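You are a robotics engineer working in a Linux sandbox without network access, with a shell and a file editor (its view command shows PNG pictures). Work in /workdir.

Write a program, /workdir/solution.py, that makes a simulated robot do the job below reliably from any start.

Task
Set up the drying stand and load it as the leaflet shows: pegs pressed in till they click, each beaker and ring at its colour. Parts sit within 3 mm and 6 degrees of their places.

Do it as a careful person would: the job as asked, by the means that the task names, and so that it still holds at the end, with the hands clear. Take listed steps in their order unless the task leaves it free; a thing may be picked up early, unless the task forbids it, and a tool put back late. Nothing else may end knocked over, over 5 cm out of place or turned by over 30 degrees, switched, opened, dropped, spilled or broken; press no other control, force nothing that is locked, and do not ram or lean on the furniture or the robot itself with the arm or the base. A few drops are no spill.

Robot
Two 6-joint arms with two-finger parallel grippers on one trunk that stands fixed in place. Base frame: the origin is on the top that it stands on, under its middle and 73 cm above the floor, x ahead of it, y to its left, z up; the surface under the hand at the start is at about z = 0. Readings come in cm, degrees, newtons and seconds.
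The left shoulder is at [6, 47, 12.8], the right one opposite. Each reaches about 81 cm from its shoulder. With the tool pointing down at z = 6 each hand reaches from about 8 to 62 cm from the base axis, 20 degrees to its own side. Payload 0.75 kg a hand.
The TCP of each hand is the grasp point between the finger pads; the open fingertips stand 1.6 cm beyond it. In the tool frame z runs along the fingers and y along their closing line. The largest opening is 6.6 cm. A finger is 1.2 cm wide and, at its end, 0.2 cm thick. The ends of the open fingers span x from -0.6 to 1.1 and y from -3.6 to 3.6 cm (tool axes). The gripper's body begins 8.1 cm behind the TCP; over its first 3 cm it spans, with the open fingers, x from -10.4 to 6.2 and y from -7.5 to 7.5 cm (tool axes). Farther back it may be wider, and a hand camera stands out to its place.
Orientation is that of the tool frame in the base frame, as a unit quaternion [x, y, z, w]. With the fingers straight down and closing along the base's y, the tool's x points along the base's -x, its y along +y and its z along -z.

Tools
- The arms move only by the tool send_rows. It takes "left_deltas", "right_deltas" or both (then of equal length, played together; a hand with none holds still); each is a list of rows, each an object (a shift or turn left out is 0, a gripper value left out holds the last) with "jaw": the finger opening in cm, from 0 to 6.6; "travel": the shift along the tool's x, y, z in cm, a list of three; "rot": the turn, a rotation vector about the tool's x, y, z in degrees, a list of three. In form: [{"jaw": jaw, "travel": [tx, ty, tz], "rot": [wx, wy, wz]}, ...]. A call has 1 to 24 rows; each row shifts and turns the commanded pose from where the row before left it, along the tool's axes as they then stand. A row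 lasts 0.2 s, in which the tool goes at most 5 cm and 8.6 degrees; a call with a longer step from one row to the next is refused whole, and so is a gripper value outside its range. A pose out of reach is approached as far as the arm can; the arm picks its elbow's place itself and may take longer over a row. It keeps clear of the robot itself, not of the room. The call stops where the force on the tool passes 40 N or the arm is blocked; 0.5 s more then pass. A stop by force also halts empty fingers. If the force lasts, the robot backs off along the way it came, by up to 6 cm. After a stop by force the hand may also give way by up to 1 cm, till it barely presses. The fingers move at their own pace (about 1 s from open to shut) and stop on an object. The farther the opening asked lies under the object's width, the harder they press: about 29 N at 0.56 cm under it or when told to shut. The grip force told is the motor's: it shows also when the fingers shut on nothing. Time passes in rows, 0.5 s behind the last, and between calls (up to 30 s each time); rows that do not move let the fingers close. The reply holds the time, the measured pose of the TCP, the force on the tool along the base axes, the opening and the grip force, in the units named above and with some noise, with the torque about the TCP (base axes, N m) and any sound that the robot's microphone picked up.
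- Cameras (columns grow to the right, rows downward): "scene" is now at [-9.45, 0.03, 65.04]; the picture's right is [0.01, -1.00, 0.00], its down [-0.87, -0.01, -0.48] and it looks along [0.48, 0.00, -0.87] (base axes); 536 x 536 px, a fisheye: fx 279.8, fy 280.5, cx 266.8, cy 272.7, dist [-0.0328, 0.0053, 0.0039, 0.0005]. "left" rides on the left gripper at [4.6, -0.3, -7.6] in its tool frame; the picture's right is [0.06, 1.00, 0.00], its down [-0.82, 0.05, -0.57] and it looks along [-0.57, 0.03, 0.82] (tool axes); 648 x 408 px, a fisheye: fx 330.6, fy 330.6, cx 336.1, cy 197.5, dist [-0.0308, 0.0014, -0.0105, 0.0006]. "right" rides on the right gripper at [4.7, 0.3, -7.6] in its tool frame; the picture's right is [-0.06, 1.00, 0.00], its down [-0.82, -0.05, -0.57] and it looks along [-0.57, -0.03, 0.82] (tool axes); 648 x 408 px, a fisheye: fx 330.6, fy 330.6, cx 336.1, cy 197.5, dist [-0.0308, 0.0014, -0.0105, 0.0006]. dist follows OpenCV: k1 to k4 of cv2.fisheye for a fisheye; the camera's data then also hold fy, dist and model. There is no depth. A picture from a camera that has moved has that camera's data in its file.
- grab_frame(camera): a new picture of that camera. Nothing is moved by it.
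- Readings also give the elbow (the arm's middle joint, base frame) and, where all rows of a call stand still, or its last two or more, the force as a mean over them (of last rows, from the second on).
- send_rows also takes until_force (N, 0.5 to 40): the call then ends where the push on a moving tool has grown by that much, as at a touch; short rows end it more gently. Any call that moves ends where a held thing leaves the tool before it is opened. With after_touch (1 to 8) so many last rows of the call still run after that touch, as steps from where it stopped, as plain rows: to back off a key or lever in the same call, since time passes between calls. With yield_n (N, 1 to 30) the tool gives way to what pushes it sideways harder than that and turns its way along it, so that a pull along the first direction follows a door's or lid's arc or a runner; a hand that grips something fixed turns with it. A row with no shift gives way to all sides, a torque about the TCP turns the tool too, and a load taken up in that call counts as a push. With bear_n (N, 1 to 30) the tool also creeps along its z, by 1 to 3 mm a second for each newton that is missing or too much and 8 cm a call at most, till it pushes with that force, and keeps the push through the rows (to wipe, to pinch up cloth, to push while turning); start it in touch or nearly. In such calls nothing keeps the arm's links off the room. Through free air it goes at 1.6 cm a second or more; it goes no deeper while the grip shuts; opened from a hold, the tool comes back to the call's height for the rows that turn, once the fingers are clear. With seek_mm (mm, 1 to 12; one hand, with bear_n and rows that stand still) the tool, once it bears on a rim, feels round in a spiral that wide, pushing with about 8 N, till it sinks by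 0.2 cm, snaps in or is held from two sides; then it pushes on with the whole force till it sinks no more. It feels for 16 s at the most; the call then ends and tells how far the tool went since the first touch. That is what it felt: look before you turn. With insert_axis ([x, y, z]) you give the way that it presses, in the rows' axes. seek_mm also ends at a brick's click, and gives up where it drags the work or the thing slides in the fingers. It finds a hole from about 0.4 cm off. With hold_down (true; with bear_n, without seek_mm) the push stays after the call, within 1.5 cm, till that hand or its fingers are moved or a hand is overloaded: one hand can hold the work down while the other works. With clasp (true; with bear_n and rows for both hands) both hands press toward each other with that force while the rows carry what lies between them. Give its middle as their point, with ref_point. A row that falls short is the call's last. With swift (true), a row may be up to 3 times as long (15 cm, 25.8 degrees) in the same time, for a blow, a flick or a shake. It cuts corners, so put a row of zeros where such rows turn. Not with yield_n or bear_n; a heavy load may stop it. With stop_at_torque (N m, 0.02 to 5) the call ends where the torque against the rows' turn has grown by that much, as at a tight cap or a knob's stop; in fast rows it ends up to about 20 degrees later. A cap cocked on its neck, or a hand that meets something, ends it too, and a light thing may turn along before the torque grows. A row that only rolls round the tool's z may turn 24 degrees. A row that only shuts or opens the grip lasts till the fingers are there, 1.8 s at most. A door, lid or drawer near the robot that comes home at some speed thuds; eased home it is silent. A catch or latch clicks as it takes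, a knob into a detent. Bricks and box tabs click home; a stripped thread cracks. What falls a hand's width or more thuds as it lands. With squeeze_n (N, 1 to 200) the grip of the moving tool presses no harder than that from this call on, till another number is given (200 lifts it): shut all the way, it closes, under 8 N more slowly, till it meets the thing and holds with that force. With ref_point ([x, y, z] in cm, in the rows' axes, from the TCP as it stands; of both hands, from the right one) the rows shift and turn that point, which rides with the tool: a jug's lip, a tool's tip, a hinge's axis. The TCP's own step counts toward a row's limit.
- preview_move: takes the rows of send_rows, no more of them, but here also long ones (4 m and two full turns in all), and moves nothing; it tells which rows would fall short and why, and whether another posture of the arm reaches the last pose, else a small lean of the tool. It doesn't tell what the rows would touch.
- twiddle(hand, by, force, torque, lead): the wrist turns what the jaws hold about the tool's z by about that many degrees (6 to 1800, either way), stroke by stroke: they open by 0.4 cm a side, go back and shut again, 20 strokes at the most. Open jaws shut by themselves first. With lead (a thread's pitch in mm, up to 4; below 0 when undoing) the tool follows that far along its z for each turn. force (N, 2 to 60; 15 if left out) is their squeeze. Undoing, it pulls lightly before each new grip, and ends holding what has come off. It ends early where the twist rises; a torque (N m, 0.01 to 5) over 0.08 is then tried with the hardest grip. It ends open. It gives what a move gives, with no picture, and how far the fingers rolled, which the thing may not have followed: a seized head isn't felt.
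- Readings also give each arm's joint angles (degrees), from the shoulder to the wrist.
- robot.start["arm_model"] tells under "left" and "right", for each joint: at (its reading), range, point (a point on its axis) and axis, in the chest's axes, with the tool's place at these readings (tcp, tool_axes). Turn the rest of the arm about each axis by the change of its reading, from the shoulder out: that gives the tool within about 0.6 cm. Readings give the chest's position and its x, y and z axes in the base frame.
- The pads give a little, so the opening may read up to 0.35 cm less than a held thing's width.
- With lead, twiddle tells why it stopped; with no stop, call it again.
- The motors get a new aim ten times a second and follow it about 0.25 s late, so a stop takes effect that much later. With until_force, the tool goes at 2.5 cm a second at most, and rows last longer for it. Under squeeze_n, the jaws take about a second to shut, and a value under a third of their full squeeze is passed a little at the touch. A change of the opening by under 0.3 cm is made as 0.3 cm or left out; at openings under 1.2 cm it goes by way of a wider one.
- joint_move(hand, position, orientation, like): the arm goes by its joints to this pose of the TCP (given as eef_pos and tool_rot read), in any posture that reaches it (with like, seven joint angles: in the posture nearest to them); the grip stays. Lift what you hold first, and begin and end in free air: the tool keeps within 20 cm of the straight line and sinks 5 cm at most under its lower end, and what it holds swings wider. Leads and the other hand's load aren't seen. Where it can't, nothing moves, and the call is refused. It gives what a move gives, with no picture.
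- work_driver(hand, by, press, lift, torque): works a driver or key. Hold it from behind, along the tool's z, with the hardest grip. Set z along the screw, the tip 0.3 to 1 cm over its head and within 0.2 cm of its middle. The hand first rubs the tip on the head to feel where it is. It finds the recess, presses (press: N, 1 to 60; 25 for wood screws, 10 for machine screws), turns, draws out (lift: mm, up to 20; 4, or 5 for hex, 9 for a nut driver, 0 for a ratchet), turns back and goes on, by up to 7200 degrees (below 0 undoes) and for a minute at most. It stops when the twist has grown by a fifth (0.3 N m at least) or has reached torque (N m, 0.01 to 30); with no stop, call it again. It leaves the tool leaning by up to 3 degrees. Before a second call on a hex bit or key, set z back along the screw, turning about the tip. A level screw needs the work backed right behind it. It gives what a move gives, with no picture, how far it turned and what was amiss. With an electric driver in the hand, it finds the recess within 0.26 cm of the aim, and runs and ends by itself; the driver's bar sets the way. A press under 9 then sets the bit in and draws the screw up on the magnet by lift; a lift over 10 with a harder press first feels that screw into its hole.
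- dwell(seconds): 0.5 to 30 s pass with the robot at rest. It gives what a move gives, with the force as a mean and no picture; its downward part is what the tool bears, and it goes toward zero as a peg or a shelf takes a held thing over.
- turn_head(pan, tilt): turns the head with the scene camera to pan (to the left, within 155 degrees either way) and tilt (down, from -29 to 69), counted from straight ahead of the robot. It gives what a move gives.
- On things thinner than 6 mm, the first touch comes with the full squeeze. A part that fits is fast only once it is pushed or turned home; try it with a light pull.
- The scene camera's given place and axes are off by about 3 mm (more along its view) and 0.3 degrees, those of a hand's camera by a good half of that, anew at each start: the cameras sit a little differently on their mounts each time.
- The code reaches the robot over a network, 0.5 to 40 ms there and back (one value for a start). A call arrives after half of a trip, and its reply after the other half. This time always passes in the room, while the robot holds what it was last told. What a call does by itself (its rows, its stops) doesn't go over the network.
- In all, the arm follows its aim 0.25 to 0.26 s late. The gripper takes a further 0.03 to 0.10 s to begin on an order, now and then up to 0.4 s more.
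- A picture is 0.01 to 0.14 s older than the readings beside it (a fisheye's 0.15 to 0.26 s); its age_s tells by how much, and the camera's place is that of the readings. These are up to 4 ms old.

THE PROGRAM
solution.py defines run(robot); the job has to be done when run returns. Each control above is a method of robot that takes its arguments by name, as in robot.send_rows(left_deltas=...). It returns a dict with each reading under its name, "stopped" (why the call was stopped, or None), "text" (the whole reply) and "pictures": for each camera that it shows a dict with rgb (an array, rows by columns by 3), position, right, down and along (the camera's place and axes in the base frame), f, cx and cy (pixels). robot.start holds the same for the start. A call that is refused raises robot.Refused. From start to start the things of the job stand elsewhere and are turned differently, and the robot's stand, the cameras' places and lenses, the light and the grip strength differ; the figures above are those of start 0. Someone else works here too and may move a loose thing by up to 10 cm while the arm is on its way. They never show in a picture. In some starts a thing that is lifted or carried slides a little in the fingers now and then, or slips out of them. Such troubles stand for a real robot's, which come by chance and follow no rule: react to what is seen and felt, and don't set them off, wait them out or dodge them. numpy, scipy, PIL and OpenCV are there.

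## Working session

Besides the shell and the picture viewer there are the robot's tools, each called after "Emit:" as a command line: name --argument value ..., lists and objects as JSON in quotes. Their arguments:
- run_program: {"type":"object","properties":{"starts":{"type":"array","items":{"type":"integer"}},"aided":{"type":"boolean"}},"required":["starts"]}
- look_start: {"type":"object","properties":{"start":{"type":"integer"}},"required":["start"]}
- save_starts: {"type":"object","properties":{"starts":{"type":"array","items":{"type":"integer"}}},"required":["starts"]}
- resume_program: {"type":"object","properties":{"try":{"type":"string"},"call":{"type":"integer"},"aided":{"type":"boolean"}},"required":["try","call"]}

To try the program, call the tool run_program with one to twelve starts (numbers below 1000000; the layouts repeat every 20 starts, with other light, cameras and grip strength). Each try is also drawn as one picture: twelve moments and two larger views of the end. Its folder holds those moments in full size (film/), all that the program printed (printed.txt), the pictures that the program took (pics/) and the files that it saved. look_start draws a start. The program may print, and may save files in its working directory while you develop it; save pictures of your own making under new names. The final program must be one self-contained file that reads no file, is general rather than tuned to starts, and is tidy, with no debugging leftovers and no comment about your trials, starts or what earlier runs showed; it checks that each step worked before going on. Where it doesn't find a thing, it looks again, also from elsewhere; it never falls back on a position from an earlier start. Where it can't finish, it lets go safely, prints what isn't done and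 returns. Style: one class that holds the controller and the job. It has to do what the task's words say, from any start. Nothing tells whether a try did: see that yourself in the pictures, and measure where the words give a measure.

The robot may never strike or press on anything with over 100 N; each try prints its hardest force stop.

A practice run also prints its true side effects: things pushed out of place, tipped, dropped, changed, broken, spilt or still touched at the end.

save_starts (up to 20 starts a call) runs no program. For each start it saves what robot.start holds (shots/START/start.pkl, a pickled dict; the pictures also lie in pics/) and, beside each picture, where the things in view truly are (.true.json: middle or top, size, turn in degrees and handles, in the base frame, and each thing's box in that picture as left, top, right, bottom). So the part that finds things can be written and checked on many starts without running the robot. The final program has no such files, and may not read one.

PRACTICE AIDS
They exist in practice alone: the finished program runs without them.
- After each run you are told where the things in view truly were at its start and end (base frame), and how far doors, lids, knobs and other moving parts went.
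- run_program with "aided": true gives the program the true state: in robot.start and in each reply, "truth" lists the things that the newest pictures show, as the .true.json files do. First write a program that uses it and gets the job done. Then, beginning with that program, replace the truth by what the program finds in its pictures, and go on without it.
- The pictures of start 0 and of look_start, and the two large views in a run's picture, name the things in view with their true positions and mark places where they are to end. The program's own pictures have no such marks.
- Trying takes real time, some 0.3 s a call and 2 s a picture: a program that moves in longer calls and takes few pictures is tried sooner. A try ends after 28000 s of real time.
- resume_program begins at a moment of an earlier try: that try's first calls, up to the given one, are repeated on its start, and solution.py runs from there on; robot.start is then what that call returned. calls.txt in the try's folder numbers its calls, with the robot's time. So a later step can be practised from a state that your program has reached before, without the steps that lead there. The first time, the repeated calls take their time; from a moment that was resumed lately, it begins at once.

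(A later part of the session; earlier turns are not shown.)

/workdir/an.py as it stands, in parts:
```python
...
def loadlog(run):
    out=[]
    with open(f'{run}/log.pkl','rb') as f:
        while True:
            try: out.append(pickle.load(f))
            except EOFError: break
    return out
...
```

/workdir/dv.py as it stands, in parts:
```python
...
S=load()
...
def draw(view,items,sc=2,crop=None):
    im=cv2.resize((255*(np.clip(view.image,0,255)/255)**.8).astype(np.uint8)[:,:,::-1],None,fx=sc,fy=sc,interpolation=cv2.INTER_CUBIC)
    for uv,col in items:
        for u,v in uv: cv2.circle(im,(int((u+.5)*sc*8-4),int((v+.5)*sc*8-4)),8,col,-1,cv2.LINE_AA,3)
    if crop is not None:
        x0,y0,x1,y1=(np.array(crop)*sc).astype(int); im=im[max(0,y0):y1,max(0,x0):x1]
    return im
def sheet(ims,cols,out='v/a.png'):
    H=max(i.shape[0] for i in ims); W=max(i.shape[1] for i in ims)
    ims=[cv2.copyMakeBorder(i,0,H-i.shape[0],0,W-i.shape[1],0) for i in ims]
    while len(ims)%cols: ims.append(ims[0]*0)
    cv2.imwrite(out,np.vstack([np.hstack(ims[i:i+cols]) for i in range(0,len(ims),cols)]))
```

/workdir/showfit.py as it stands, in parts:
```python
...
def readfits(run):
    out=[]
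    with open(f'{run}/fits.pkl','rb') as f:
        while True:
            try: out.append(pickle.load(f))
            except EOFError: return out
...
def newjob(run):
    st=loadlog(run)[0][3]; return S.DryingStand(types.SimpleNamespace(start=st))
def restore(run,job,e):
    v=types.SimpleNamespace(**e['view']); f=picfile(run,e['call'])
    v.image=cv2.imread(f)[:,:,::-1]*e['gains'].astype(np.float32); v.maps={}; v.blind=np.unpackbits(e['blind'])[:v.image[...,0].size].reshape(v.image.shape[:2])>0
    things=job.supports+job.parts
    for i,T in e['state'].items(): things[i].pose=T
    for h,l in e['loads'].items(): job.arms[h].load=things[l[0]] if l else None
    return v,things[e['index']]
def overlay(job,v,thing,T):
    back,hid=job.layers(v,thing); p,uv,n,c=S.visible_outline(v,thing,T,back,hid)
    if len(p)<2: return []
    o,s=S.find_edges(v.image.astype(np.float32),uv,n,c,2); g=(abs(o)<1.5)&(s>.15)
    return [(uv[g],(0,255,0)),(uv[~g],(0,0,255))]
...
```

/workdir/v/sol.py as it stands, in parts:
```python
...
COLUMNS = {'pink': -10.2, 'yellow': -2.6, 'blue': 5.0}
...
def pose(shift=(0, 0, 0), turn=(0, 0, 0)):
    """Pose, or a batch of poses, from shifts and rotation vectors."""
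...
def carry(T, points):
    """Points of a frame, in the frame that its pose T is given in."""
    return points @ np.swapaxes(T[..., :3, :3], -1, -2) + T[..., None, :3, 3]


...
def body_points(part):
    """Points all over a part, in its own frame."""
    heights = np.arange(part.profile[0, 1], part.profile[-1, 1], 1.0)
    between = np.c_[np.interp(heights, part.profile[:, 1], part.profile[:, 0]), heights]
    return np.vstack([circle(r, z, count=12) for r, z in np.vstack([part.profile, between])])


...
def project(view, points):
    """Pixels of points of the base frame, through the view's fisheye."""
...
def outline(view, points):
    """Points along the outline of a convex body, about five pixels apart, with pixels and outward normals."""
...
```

View /workdir/runs/011_start3/film.png

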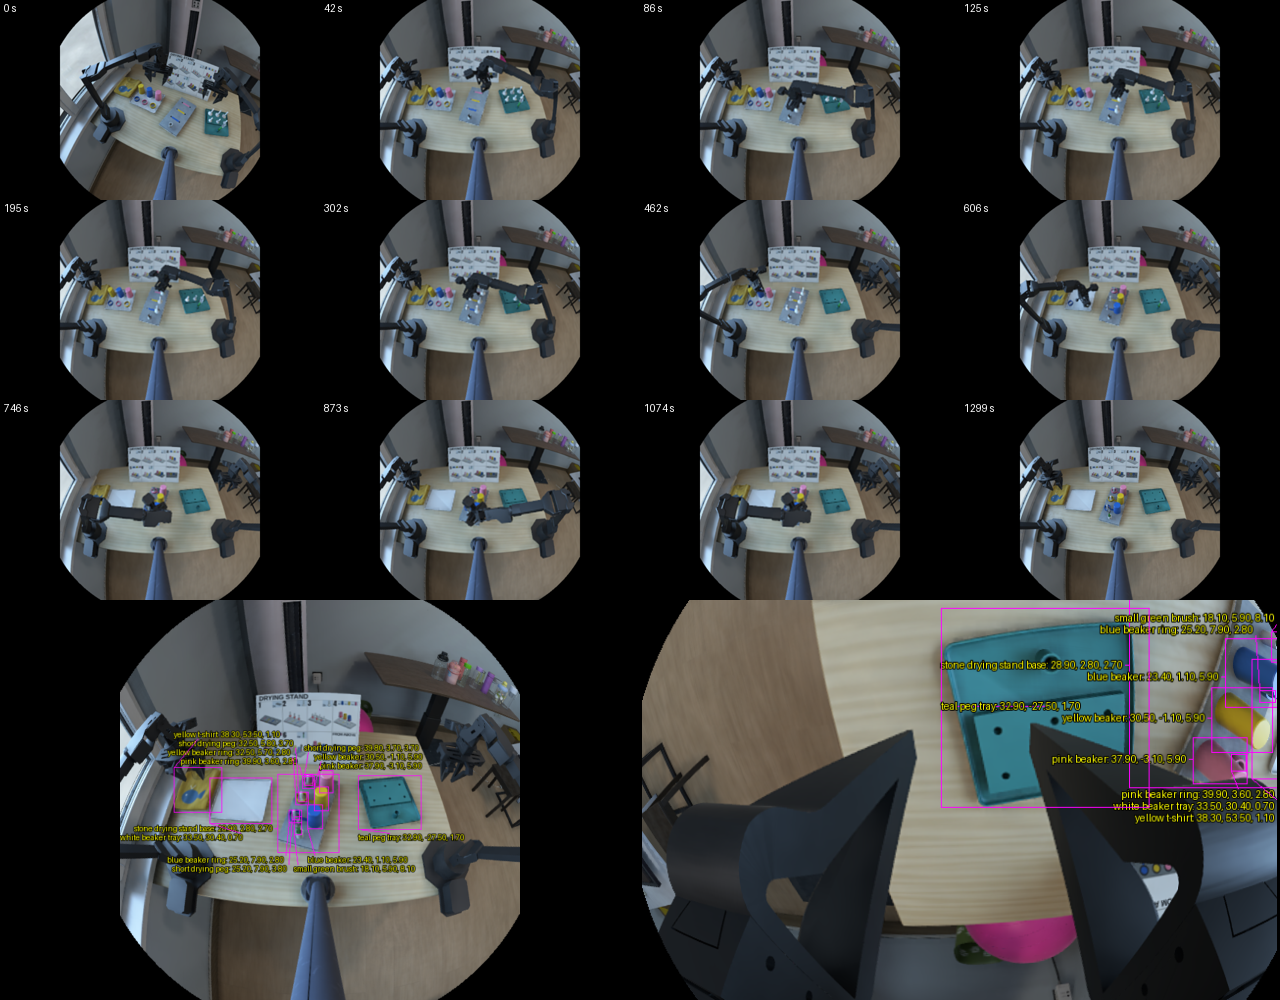

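```bash
cd /workdir; ls runs runs/011_start3 | head -40 | tr '\n' ' '; grep -n -E "PICK|Setback" runs/011_start3/printed.txt | head -12; awk '/PICK short peg right 10 1.4/,/PLACED/' runs/011_start3/printed.txt | cut -c1-150 | head -75
```

```text
runs: 002_start0 003_start0 003_start12 004_start0 005_start3 006_start3 007_start3 008_start3 009_start3 010_start3 011_start3  runs/011_start3: calls.txt film film.png fits.pkl log.pkl pics printed.txt solution.py state_1003.pkl state_1013.pkl state_1042.pkl state_1051.pkl state_1101.pkl state_1115.pkl state_1148.pkl state_1159.pkl state_119.pkl state_131.pkl state_169.pkl state_184.pkl state_223.pkl state_235.pkl state_249.pkl state_268.pkl state_303.pkl state_313.pkl 56:PICK long peg right 0 0.2
103:PICK long peg right 0 0.2
150:PICK long peg right 0 0.4
211:PICK short peg right 10 1.0
273:PICK short peg right 10 1.4
303:Setback: the short peg did not go into its place
328:Setback: the short peg did not go into its place
372:PICK short peg right 20 1.8
404:Setback: the short peg did not go into its place
432:Setback: the short peg did not go into its place
460:Setback: the short peg did not go into its place
516:PICK pink beaker left 20 1.1
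PICK short peg right 10 1.4
[225 right]
   sight short peg 1.00 78 [ 0.33 -1.01  1.33 -0.18 -0.08  0.  ]
   creep 7.7 [1.08 1.07 0.22] [-0.7, -1.3, 4.2]
   creep 7.3 [1.25 1.17 0.25] [-1.7, -0.1, 3.7]
   creep 6.0 [1.38 1.22 0.27] [-3.8, -1.6, 2.1]
   creep 5.0 [1.76 1.63 0.35] [-5.7, -3.8, 2.0]
   creep 3.8 [0.05 0.41 0.02] [-5.6, -4.7, 1.2]
   creep 1.7 [-0.96 -0.49 -0.18] [-3.3, -2.6, 2.3]
   creep 1.3 [-1.01 -0.93 -0.2 ] [-1.4, -1.0, 3.1]
   creep 1.4 [-2.09 -1.17 -0.4 ] [1.7, 1.2, 3.3]
   creep 0.2 [-0.89 -0.13 -0.16] [1.9, 1.2, 3.5]
   gripped 1.04 32.8
   (state 235 )
[237 right]
   hold short peg 1.00 64 [ 0.85  0.43 -0.37  0.18 -0.01  0.  ] 1.04
[239 right]
   hold short peg 0.97 67 [-0.13 -0.1  -0.3  -0.12 -0.01  0.  ] 1.04
   sight stand 0.95 196 [ 0.03  0.44  0.22 -0.03 -0.1   0.08]
   creep 2.0 [-1.    0.02  0.  ] [5.1, 10.6, -2.6]
   creep 2.0 [-1.    0.02  0.  ] [8.2, 17.2, -0.3]
   creep -2.4 [-0.16  1.3   0.  ] [11.1, 24.3, 0.5]
[244 right]
   hold short peg 0.95 63 [-0.04 -0.22  0.09 -0.13  0.14  0.  ] 1.04
   sight stand 0.98 174 [ 0.17  0.62 -1.31 -0.06 -0.02  0.13]
   creep 15.0 [-0.39  1.01  0.  ] [11.1, 24.3, 0.5]
   creep 15.1 [0.35 0.49 0.  ] [5.1, 8.2, -2.9]
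   creep 15.1 [0.36 0.5  0.  ] [3.0, 5.9, -1.8]
   creep 15.4 [-0.18 -0.69  0.  ] [0.6, 1.9, -1.3]
   creep 14.7 [-0.51 -1.65  0.  ] [8.7, 17.0, 1.2]
Setback: the short peg did not go into its place
   (state 249 )
   (state 249 )
[251 right]
   hold short peg 0.93 63 [ 0.07 -0.13 -0.25 -0.04  0.05  0.  ] 1.04
[253 right]
   hold short peg 0.91 63 [-0.03  0.15  0.16 -0.07 -0.03  0.  ] 1.04
   sight stand 0.96 194 [-0.26 -0.7   1.1  -0.03  0.04 -0.15]
   creep 10.8 [-0.89 -1.29  0.  ] [9.8, 19.5, 1.9]
   creep 4.9 [0.6  0.49 0.  ] [10.5, 23.4, -0.1]
   creep 4.9 [0.53 0.19 0.  ] [7.6, 18.8, -0.3]
   creep 4.9 [ 0.39 -0.15  0.  ] [4.1, 7.3, -0.3]
   creep 2.4 [ 0.07 -0.69  0.  ] [8.8, 18.4, 0.8]
   creep -0.5 [ 0.37 -0.36  0.  ] [8.5, 20.2, 1.2]
[260 right]
   hold short peg 0.91 63 [-0.06  0.23 -0.04  0.1  -0.01  0.  ] 1.04
   sight stand 0.99 176 [ 0.19 -0.03  0.06 -0.05 -0.05  0.04]
   creep 15.4 [ 0.12 -0.52  0.  ] [8.5, 20.2, 1.2]
   creep 11.9 [0.51 0.11 0.  ] [9.6, 20.0, -0.5]
   creep 12.0 [ 0.23 -0.5   0.  ] [7.8, 16.5, 0.1]
   creep 9.8 [-0.16 -0.68  0.  ] [9.5, 20.6, 2.5]
   creep 9.6 [-0.25 -0.79  0.  ] [9.3, 20.7, 2.5]
   creep 9.6 [-0.19 -0.74  0.  ] [8.2, 18.1, 4.0]
   creep 9.6 [-0.22 -0.78  0.  ] [8.7, 18.5, 3.7]
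   creep 9.6 [-0.23 -0.74  0.  ] [3.3, 7.3, 1.7]
Setback: the short peg did not go into its place
   (state 268 )
   (state 268 )
[271 right]
   hold short peg 0.93 63 [ 0.07 -0.07 -0.08 -0.04 -0.05  0.  ] 1.04
[273 right]
   hold short peg 0.89 62 [ 0.18  0.06  0.09  0.02 -0.    0.  ] 1.04
   sight stand 0.96 196 [-0.4  -0.17 -0.09  0.01  0.05 -0.05]
   creep 6.6 [-0.44 -0.77  0.  ] [-1.0, -1.7, 3.4]
   creep 2.2 [0.29 1.06 0.  ] [1.6, 3.0, 2.1]
   creep 2.2 [0.29 1.06 0.  ] [-1.8, -2.1, 2.2]
   creep 0.7 [0.23 0.93 0.  ] [-8.9, -18.4, -1.5]
   creep -0.0 [-0.46 -0.58  0.  ] [-8.6, -18.4, -3.2]
[279 right]
   hold short peg 0.95 62 [-0.02 -0.29  0.02 -0.02  0.16  0.  ] 1.04
   sight stand 0.99 181 [ 0.12  0.21 -0.02  0.01 -0.07  0.04]
   creep 16.0 [-0.47 -0.49  0.  ] [-8.6, -18.4, -3.2]
   creep 16.0 [-0.85 -0.99  0.  ] [1.8, 4.9, 4.0]
   creep 14.0 [-0.5  -0.31  0.  ] [3.2, 6.2, 3.8]
   creep 9.9 [-0.12  0.79  0.  ] [5.6, 12.9, 3.8]
```

```bash
cd /workdir && awk '/PICK brush right 45/,0' runs/011_start3/printed.txt | grep -E "PICK|gripped|hold|sight brush|right\]|left\]" | cut -c1-100 | head -44; cat showfit.py; python3 - <<'E'
from dv import *
for n,name,kw,d in loadlog('runs/011_start3'):
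    if name=='grab_frame' and n>630:
        for t in d.get('truth') or []:
            if 'brush' in t['name'] and t['foot_top_z'][0]<2.15 and t['centre'][1]>0: print(n,t['centre'],t['size'],t['yaw'],t['tilt'],end=' | ')
E
```

```text
PICK brush right 45 3.5
[594 right]
   sight brush 0.57 37 [-1.86 -2.8  -0.58 -0.14  0.21  0.  ]
   gripped 1.21 33.4
[603 right]
   hold brush 0.98 65 [ 0.09  1.2   0.28 -0.78  0.07  0.  ] 1.21
[606 right]
   hold brush 0.94 62 [-0.17 -0.31  0.11  0.25  0.21 -0.  ] 1.21
[614 right]
   hold brush 0.95 56 [-0.07  0.05  0.39 -0.1  -0.02 -0.  ] 1.21
[633 right]
   sight brush 0.94 29 [-0.55 -2.23 -2.53  0.13  0.4  -0.  ]
PICK brush left 45 5.3
[638 left]
   sight brush 0.94 29 [-0.03 -2.14 -1.   -0.07 -0.16  0.  ]
   gripped 1.18 33.1
[647 left]
   hold brush 0.98 62 [-0.45  2.31  1.26 -0.72  1.66 -0.  ] 1.18
[649 left]
   hold brush 0.94 61 [ 0.59  0.02  0.39 -0.05  0.06  0.  ] 1.18
[656 left]
   hold brush 0.97 56 [-0.29 -0.04 -0.19 -0.02 -0.04  0.  ] 1.18
[681 left]
   sight brush 1.00 32 [-0.18 -4.5  -2.91  0.01 -0.09 -0.  ]
PICK brush left 45 5.4
[683 left]
   sight brush 0.97 33 [-0.31 -0.91 -0.31 -0.06 -0.01  0.  ]
   gripped 1.18 33.1
[698 left]
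   hold brush 0.98 64 [ 0.19  2.79  0.79 -1.05  1.28 -0.  ] 1.18
[700 left]
   hold brush 0.97 61 [ 0.11  0.3   0.72 -0.04  0.07 -0.  ] 1.18
[707 left]
   hold brush 0.98 56 [ 0.09  0.49 -0.31  0.06  0.03 -0.  ] 1.18
[738 left]
   sight brush 0.97 30 [-0.65 -4.13 -2.05  0.07  0.17 -0.  ]
PICK brush right 40 5.5
[741 right]
   sight brush 0.97 28 [ 0.11  0.99  0.11  0.    0.17 -0.  ]
   gripped 1.22 32.9
[753 right]
   hold brush 0.98 65 [ 0.06  0.46  0.29 -0.54 -0.75  0.  ] 1.22
[755 right]
   hold brush 0.95 63 [-0.22 -0.31  0.06 -0.33 -0.02  0.  ] 1.22
"""showfit.py RUN [calls...] : overlays of the logged fits"""
from dv import *
def readfits(run):
    out=[]
    with open(f'{run}/fits.pkl','rb') as f:
        while True:
            try: out.append(pickle.load(f))
            except EOFError: return out
import functools
@functools.cache
def picmap(run):
    files=sorted([f for f in glob.glob(f'{run}/pics/*.png') if not os.path.basename(f).startswith('000')],key=lambda f:int(os.path.basename(f).split('_')[0]))
    return dict(zip([n for n,name,kw,d in loadlog(run) if name=='grab_frame'],files))
def picfile(run,c): return picmap(run)[c]
def newjob(run):
    st=loadlog(run)[0][3]; return S.DryingStand(types.SimpleNamespace(start=st))
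def restore(run,job,e):
    v=types.SimpleNamespace(**e['view']); f=picfile(run,e['call'])
    v.image=cv2.imread(f)[:,:,::-1]*e['gains'].astype(np.float32); v.maps={}; v.blind=np.unpackbits(e['blind'])[:v.image[...,0].size].reshape(v.image.shape[:2])>0
    things=job.supports+job.parts
    for i,T in e['state'].items(): things[i].pose=T
    for h,l in e['loads'].items(): job.arms[h].load=things[l[0]] if l else None
    return v,things[e['index']]
def overlay(job,v,thing,T):
    back,hid=job.layers(v,thing); p,uv,n,c=S.visible_outline(v,thing,T,back,hid)
    if len(p)<2: return []
    o,s=S.find_edges(v.image.astype(np.float32),uv,n,c,2); g=(abs(o)<1.5)&(s>.15)
    return [(uv[g],(0,255,0)),(uv[~g],(0,0,255))]
if __name__=='__main__':
    run=glob.glob('runs/'+sys.argv[1]+'*')[0]; calls=list(map(int,sys.argv[2:])); job=newjob(run); F=readfits(run); ims=[]
    for c in calls:
        items=[]; txt=[]
        for e in F:
            if e['call']==c:
                v,thing=restore(run,job,e)
                if e['fit']['pose'] is not None: items+=overlay(job,v,thing,e['fit']['pose'])
                txt.append('%s %.2f/%d'%(thing.name,e['fit']['share'],e['fit']['count']))
        if not txt:
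            im=cv2.resize(cv2.imread(picfile(run,c)),None,fx=1.5,fy=1.5)
        else: im=draw(v,items,float(os.environ.get('SC',1.5)))
        cv2.putText(im,str(c)+' '+', '.join(txt)[:100],(5,im.shape[0]-8),0,.55,(0,255,255),2); ims.append(im)
    sheet(ims,int(os.environ.get('COLS',2)))
633 [18.1, 5.9, 8.1] [2.1, 2.1, 12.2] 152.0 0 | 638 [18.1, 5.9, 8.1] [2.1, 2.1, 12.2] 152.0 0 | 681 [18.1, 6.0, 8.1] [2.1, 2.1, 12.2] 153.0 0 | 683 [18.1, 6.0, 8.1] [2.1, 2.1, 12.2] 153.0 0 | 738 [18.1, 6.0, 8.1] [2.1, 2.1, 12.2] 152.0 0 | 741 [18.1, 6.0, 8.1] [2.1, 2.1, 12.2] 152.0 0 | 792 [18.1, 5.9, 8.1] [2.1, 2.1, 12.2] 153.0 0 | 795 [18.1, 5.9, 8.1] [2.1, 2.1, 12.2] 153.0 0 | 848 [18.1, 5.9, 8.1] [2.1, 2.1, 12.2] 152.0 0 | 852 [18.1, 5.9, 8.1] [2.1, 2.1, 12.2] 152.0 0 | 900 [18.1, 6.0, 8.1] [2.1, 2.1, 12.2] 151.0 0 | 905 [18.1, 6.0, 8.1] [2.1, 2.1, 12.2] 151.0 0 | 952 [18.1, 6.0, 8.1] [2.1, 2.1, 12.2] 151.0 0 | 954 [18.1, 6.0, 8.1] [2.1, 2.1, 12.2] 151.0 0 | 1001 [18.0, 5.9, 8.1] [2.1, 2.1, 12.2] 150.0 0 | 1005 [18.0, 5.9, 8.1] [2.1, 2.1, 12.2] 150.0 0 | 1042 [18.1, 5.9, 8.1] [2.1, 2.1, 12.2] 150.0 0 | 1044 [18.1, 5.9, 8.1] [2.1, 2.1, 12.2] 150.0 0 | 1099 [18.1, 5.9, 8.1] [2.1, 2.1, 12.2] 150.0 0 | 1103 [18.1, 5.9, 8.1] [2.1, 2.1, 12.2] 150.0 0 | 1148 [18.1, 5.9, 8.1] [2.1, 2.1, 12.2] 149.0 0 | 1151 [18.1, 5.9, 8.1] [2.1, 2.1, 12.2] 149.0 0 | 1191 [18.1, 5.9, 8.1] [2.1, 2.1, 12.2] 140.0 0 | 1194 [18.1, 5.9, 8.1] [2.1, 2.1, 12.2] 140.0 0 | 
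```

```bash
cd /workdir && python3 - <<'E'
from showfit import *
run='runs/011_start3'; job=newjob(run); F=readfits(run); ims=[]
for c in (594,603,614,633,681,1194):
    es=[e for e in F if e['call']==c and e['index']==15]
    e=es[-1]; v,thing=restore(run,job,e); T=e['fit']['pose'] if e['fit']['pose'] is not None else thing.pose
    uv=S.project(v,S.carry(T,S.body_points(thing))); m=(uv.min(0)+uv.max(0))/2
    x0=int(np.clip(m[0]-70,0,648-140)); y0=int(np.clip(m[1]-150,0,408-300))
    items=overlay(job,v,thing,T)+[(S.outline(v,S.carry(T,thing.pieces[-1][1]))[1],(255,0,255))]
    ims.append(draw(v,items,1.6,(x0,y0,x0+140,y0+300)))
sheet(ims,6)
E
```

```text
(no output)
```

View /workdir/v/a.png

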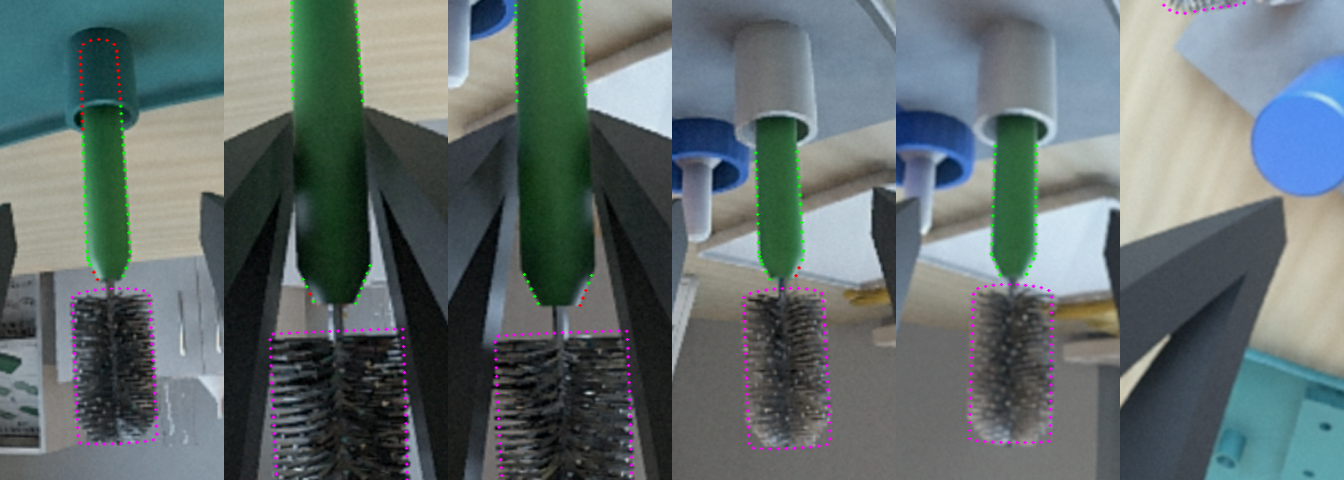

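```bash
cd /workdir && cat > score.py <<'E'
"""score.py RUN...: true end state against the true stand (aided runs)"""
from dv import *
def final(run):
    last={}; pegs={}; stand=None
    for n,name,kw,d in loadlog(run):
        if not d.get('pictures'): continue
        tr=d.get('truth') or []
        for t in tr:
            if 'base' in t['name']: stand=t
        if stand is None: continue
        T=S.pose(stand['centre'][:2]+[0],np.radians(stand['yaw'])*S.UP)
        for t in tr:
            loc=S.carry(np.linalg.inv(T),np.array(t['centre'],float))[0]
            if 'peg' in t['name'] and 'tray' not in t['name']:
                for c,x in S.COLUMNS.items():
                    y=S.LONG_ROW if 'long' in t['name'] else S.SHORT_ROW
                    if np.hypot(loc[0]-x,loc[1]-y)<1: last[c+' '+t['name']]=(loc-[x,y,0],t,n)
            elif 'brush' in t['name']: last[t['name']]=(loc-[*S.CUP,0],t,n)
            elif 'beaker' in t['name'] and 'tray' not in t['name']:
                last[t['name']]=(loc-[S.COLUMNS[t['name'].split()[0]],S.SHORT_ROW if 'ring' in t['name'] else S.LONG_ROW,0],t,n)
    return last
if __name__=='__main__':
    for r in sys.argv[1:]:
        for run in sorted(glob.glob('runs/'+r+'*')):
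            print(run)
            for k,(m,t,n) in final(run).items(): print('   %-24s'%k,m[:2]*10,'z',t['foot_top_z'],'tilt',t['tilt'],'call',n)
E
python3 score.py 011; grep -B12 -A5 "heard: snap" runs/011_start3/printed.txt | grep -E "press|before|heard" | cut -c1-140
```

```text
runs/011_start3
   pink beaker              [-0.78 -0.09] z [2.0, 9.8] tilt 0 call 1194
   pink beaker ring         [-1.53 -0.01] z [2.0, 3.6] tilt 0 call 1194
   yellow beaker            [-0.13  1.08] z [2.0, 9.8] tilt 0 call 1194
   yellow beaker ring       [-0.61  0.2 ] z [2.0, 3.6] tilt 0 call 1194
   blue beaker              [-1.82 -0.5 ] z [2.0, 9.8] tilt 0 call 1194
   blue beaker ring         [-0.38 -0.83] z [2.0, 3.6] tilt 0 call 1194
   small green brush        [0.06 0.87] z [2.0, 14.2] tilt 0 call 1194
   blue long drying peg     [-0.86 -0.22] z [0.9, 8.8] tilt 0 call 1194
   yellow long drying peg   [-0.82 -0.16] z [0.9, 8.8] tilt 0 call 1194
   pink long drying peg     [-0.5  -1.05] z [1.0, 8.9] tilt 0 call 1194
   blue short drying peg    [-0.38 -0.83] z [1.0, 6.5] tilt 0 call 1194
   yellow short drying peg  [-0.34 -0.76] z [1.0, 6.5] tilt 0 call 1194
   pink short drying peg    [-0.3 -0.7] z [1.0, 6.5] tilt 0 call 1194
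   before read [ 0.35 -0.3   6.61] lean [0.23 1.1 ] e [-0.24  0.57  0.9   0.11 -0.32 -0.29] [1.2, 7.0, 12.9]
   press read [-0.   -0.02  5.85] lean [0.06 1.35] e [-0.12  1.09  0.51 -0.09  0.23 -0.09] [-3.2, -6.6, 9.0]
   press read [0.09 0.01 5.65] lean [0.06 1.36] e [-0.14  1.37  0.64 -0.09  0.27  0.01] [1.1, 7.2, 17.2]
   press read [0.09 0.03 5.55] lean [0.05 1.31] e [-0.15  1.61  0.88 -0.1   0.19  0.01] [-2.8, -6.6, 13.9]
   press read [0.17 0.2  5.06] lean [0.05 1.25] e [-0.16  1.84  1.04 -0.11  0.18 -0.09] [-2.8, -6.9, 17.3]
[74] None ['heard: snap']
   press read [0.38 0.41 1.18] lean [0.03 1.  ] e [-0.18  1.73  1.14 -0.12  0.38 -0.19] [-1.8, -5.4, 15.8]
   press read [0.55 0.38 1.17] lean [0.03 1.12] e [-0.21  2.12  1.13 -0.13  0.57 -0.19] [1.1, 6.2, 19.9]
   before read [-0.28 -0.04  6.83] lean [-0.25  1.51] e [-0.06  0.61  0.53  0.06 -0.44 -0.1 ] [5.3, 11.9, 9.6]
   press read [-0.21 -0.01  6.45] lean [-0.32  1.75] e [-0.03  1.1   0.27 -0.06  0.   -0.  ] [4.8, 10.1, 11.4]
   press read [-0.27 -0.12  6.45] lean [-0.31  1.75] e [-0.03  1.35  0.51 -0.06 -0.04 -0.2 ] [-4.5, -10.2, 7.7]
   press read [-0.24 -0.07  6.37] lean [-0.4   1.77] e [-0.    1.66  0.63 -0.15 -0.02 -0.1 ] [-1.8, -4.9, 11.4]
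   press read [-0.23 -0.17  5.88] lean [-0.4   1.78] e [-0.02  1.91  0.78 -0.16  0.05 -0.  ] [2.9, 6.2, 17.1]
   press read [-0.23 -0.18  5.58] lean [-0.4   1.79] e [-0.03  2.18  0.92 -0.16  0.1  -0.  ] [3.4, 7.4, 17.6]
   press read [-0.39  0.14  5.08] lean [-0.41  1.7 ] e [-0.01  2.42  1.09 -0.16  0.05 -0.  ] [-1.0, -2.0, 16.9]
[114] None ['heard: snap']
   press read [-0.31  0.81  1.11] lean [-0.48  1.3 ] e [-0.01  2.26  1.28 -0.16  0.06 -0.3 ] [1.5, 6.0, 19.5]
   press read [-0.31  0.81  1.11] lean [-0.48  1.3 ] e [-0.02  2.55  1.45 -0.17  0.03 -0.3 ] [3.5, 7.9, 21.3]
   before read [-0.18 -0.44  6.52] lean [0.34 2.44] e [-0.16  0.43  1.05  0.   -0.68 -0.2 ] [5.8, 11.0, 10.6]
   press read [-0.15 -0.4   6.31] lean [0.45 2.77] e [-0.17  1.1   0.52 -0.    0.03 -0.2 ] [6.0, 10.5, 11.3]
   press read [-0.15 -0.4   6.11] lean [0.46 2.77] e [-0.18  1.4   0.66 -0.    0.1  -0.2 ] [6.3, 8.3, 11.7]
   press read [-0.16 -0.41  5.71] lean [0.46 2.78] e [-0.19  1.67  0.8  -0.01  0.19 -0.2 ] [3.2, 3.9, 11.2]
   press read [-0.16 -0.41  5.61] lean [0.47 2.79] e [-0.21  1.98  0.95 -0.01  0.26 -0.2 ] [5.9, 8.0, 13.7]
   press read [-0.11 -0.45  5.33] lean [0.39 2.82] e [-0.18  2.26  1.12 -0.1   0.32 -0.2 ] [0.4, -0.2, 15.1]
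   press read [ 0.2  -0.07  4.91] lean [0.43 2.71] e [-0.25  2.56  1.21 -0.02  0.35 -0.2 ] [2.4, 4.2, 17.5]
[162] None ['heard: snap']
   press read [0.22 0.59 1.72] lean [0.35 2.47] e [-0.24  2.61  1.23 -0.02  0.52 -0.1 ] [-0.2, -0.4, 17.4]
   press read [0.22 0.59 1.72] lean [0.35 2.47] e [-0.25  2.91  1.42 -0.02  0.54 -0.1 ] [-1.7, -2.7, 18.9]
   before read [-0.36 -0.34  6.86] lean [0.13 1.77] e [ 0.53  0.31  1.23  0.21 -0.08 -0.06] [5.0, 15.0, 12.7]
   press read [-0.36 -0.24  6.66] lean [0.12 1.98] e [ 0.53  0.86  0.93  0.21  0.54 -0.16] [2.4, 3.6, 12.8]
   press read [-0.32 -0.27  6.6 ] lean [0.28 1.98] e [ 0.44  1.17  1.15  0.42  0.69 -0.46] [1.6, 2.1, 14.7]
   press read [-0.35 -0.07  6.03] lean [0.23 1.91] e [ 0.46  1.45  1.33  0.32  0.82 -0.16] [2.7, 4.4, 16.4]
   press read [-0.35  0.39  5.52] lean [0.23 1.82] e [ 0.46  1.77  1.44  0.32  0.96 -0.16] [2.8, 7.1, 17.6]
[217] None ['heard: snap']
   press read [-0.13  2.77  2.22] lean [0.2  1.27] e [ 0.44  2.01  1.22  0.32  1.05 -0.16] [3.6, 6.8, 18.2]
   press read [-0.18  2.82  2.05] lean [0.08 1.26] e [ 0.48  2.31  1.42  0.2   1.18 -0.15] [2.8, 4.7, 20.3]
   before read [-0.06 -0.6   7.05] lean [0.14 0.96] e [ 0.11  0.96  0.56 -0.07 -0.08 -0.1 ] [4.7, 11.4, 11.7]
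   press read [-0.06 -0.54  6.89] lean [0.31 0.95] e [ 0.03  1.32  0.67  0.14  0.13 -0.29] [4.0, 8.6, 13.4]
   press read [ 0.08 -0.49  6.59] lean [0.36 0.94] e [0.   1.66 0.77 0.14 0.34 0.01] [4.6, 9.4, 16.1]
   press read [ 0.06 -0.46  6.42] lean [0.26 0.82] e [0.03 1.82 1.27 0.05 0.2  0.11] [-3.0, -7.4, 13.6]
   press read [-0.06 -0.27  6.1 ] lean [0.33 1.22] e [0.03 2.67 0.38 0.05 1.3  0.01] [6.7, 12.8, 19.0]
   press read [0.04 0.68 5.82] lean [0.27 0.81] e [0.02 2.77 0.98 0.06 0.84 0.11] [4.6, 9.3, 21.0]
   press read [0.03 0.8  5.41] lean [0.26 0.76] e [0.02 3.05 1.2  0.06 0.94 0.11] [-0.1, -1.3, 20.9]
[298] None ['heard: snap']
   press read [0.24 1.99 1.54] lean [0.18 0.33] e [0.01 3.08 1.26 0.06 1.06 0.11] [-3.3, -6.4, 19.4]
   press read [0.24 2.1  1.44] lean [0.16 0.3 ] e [0.   3.4  1.45 0.06 1.17 0.02] [-2.3, -4.6, 22.0]
   before read [ 0.98 -0.01  6.94] lean [2.3  2.43] e [-1.22  1.34  1.06  0.29 -0.74  0.1 ] [0.5, 7.8, 14.3]
   press read [0.64 0.18 6.45] lean [2.51 2.78] e [-1.23  2.1   0.26  0.74  0.38 -0.1 ] [-5.6, -7.2, 13.8]
   press read [0.62 0.23 6.39] lean [2.28 2.67] e [-1.16  2.29  0.81  0.58  0.25  0.09] [-7.3, -10.8, 16.6]
   press read [0.61 0.32 6.09] lean [2.27 2.69] e [-1.17  2.62  0.98  0.73  0.45 -0.02] [-1.9, 5.1, 20.9]
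   press read [0.66 0.08 5.8 ] lean [2.25 2.76] e [-1.18  2.93  1.17  0.87  0.7  -0.12] [1.4, 8.5, 23.2]
[411] None ['heard: snap']
   press read [0.41 0.3  2.7 ] lean [2.23 2.7 ] e [-1.18  2.98  1.31  1.11  1.02 -0.53] [-5.3, -7.4, 18.9]
   press read [0.46 0.29 2.72] lean [2.16 2.7 ] e [-1.17  3.32  1.54  1.16  1.18 -0.44] [-1.5, 0.3, 20.6]
```

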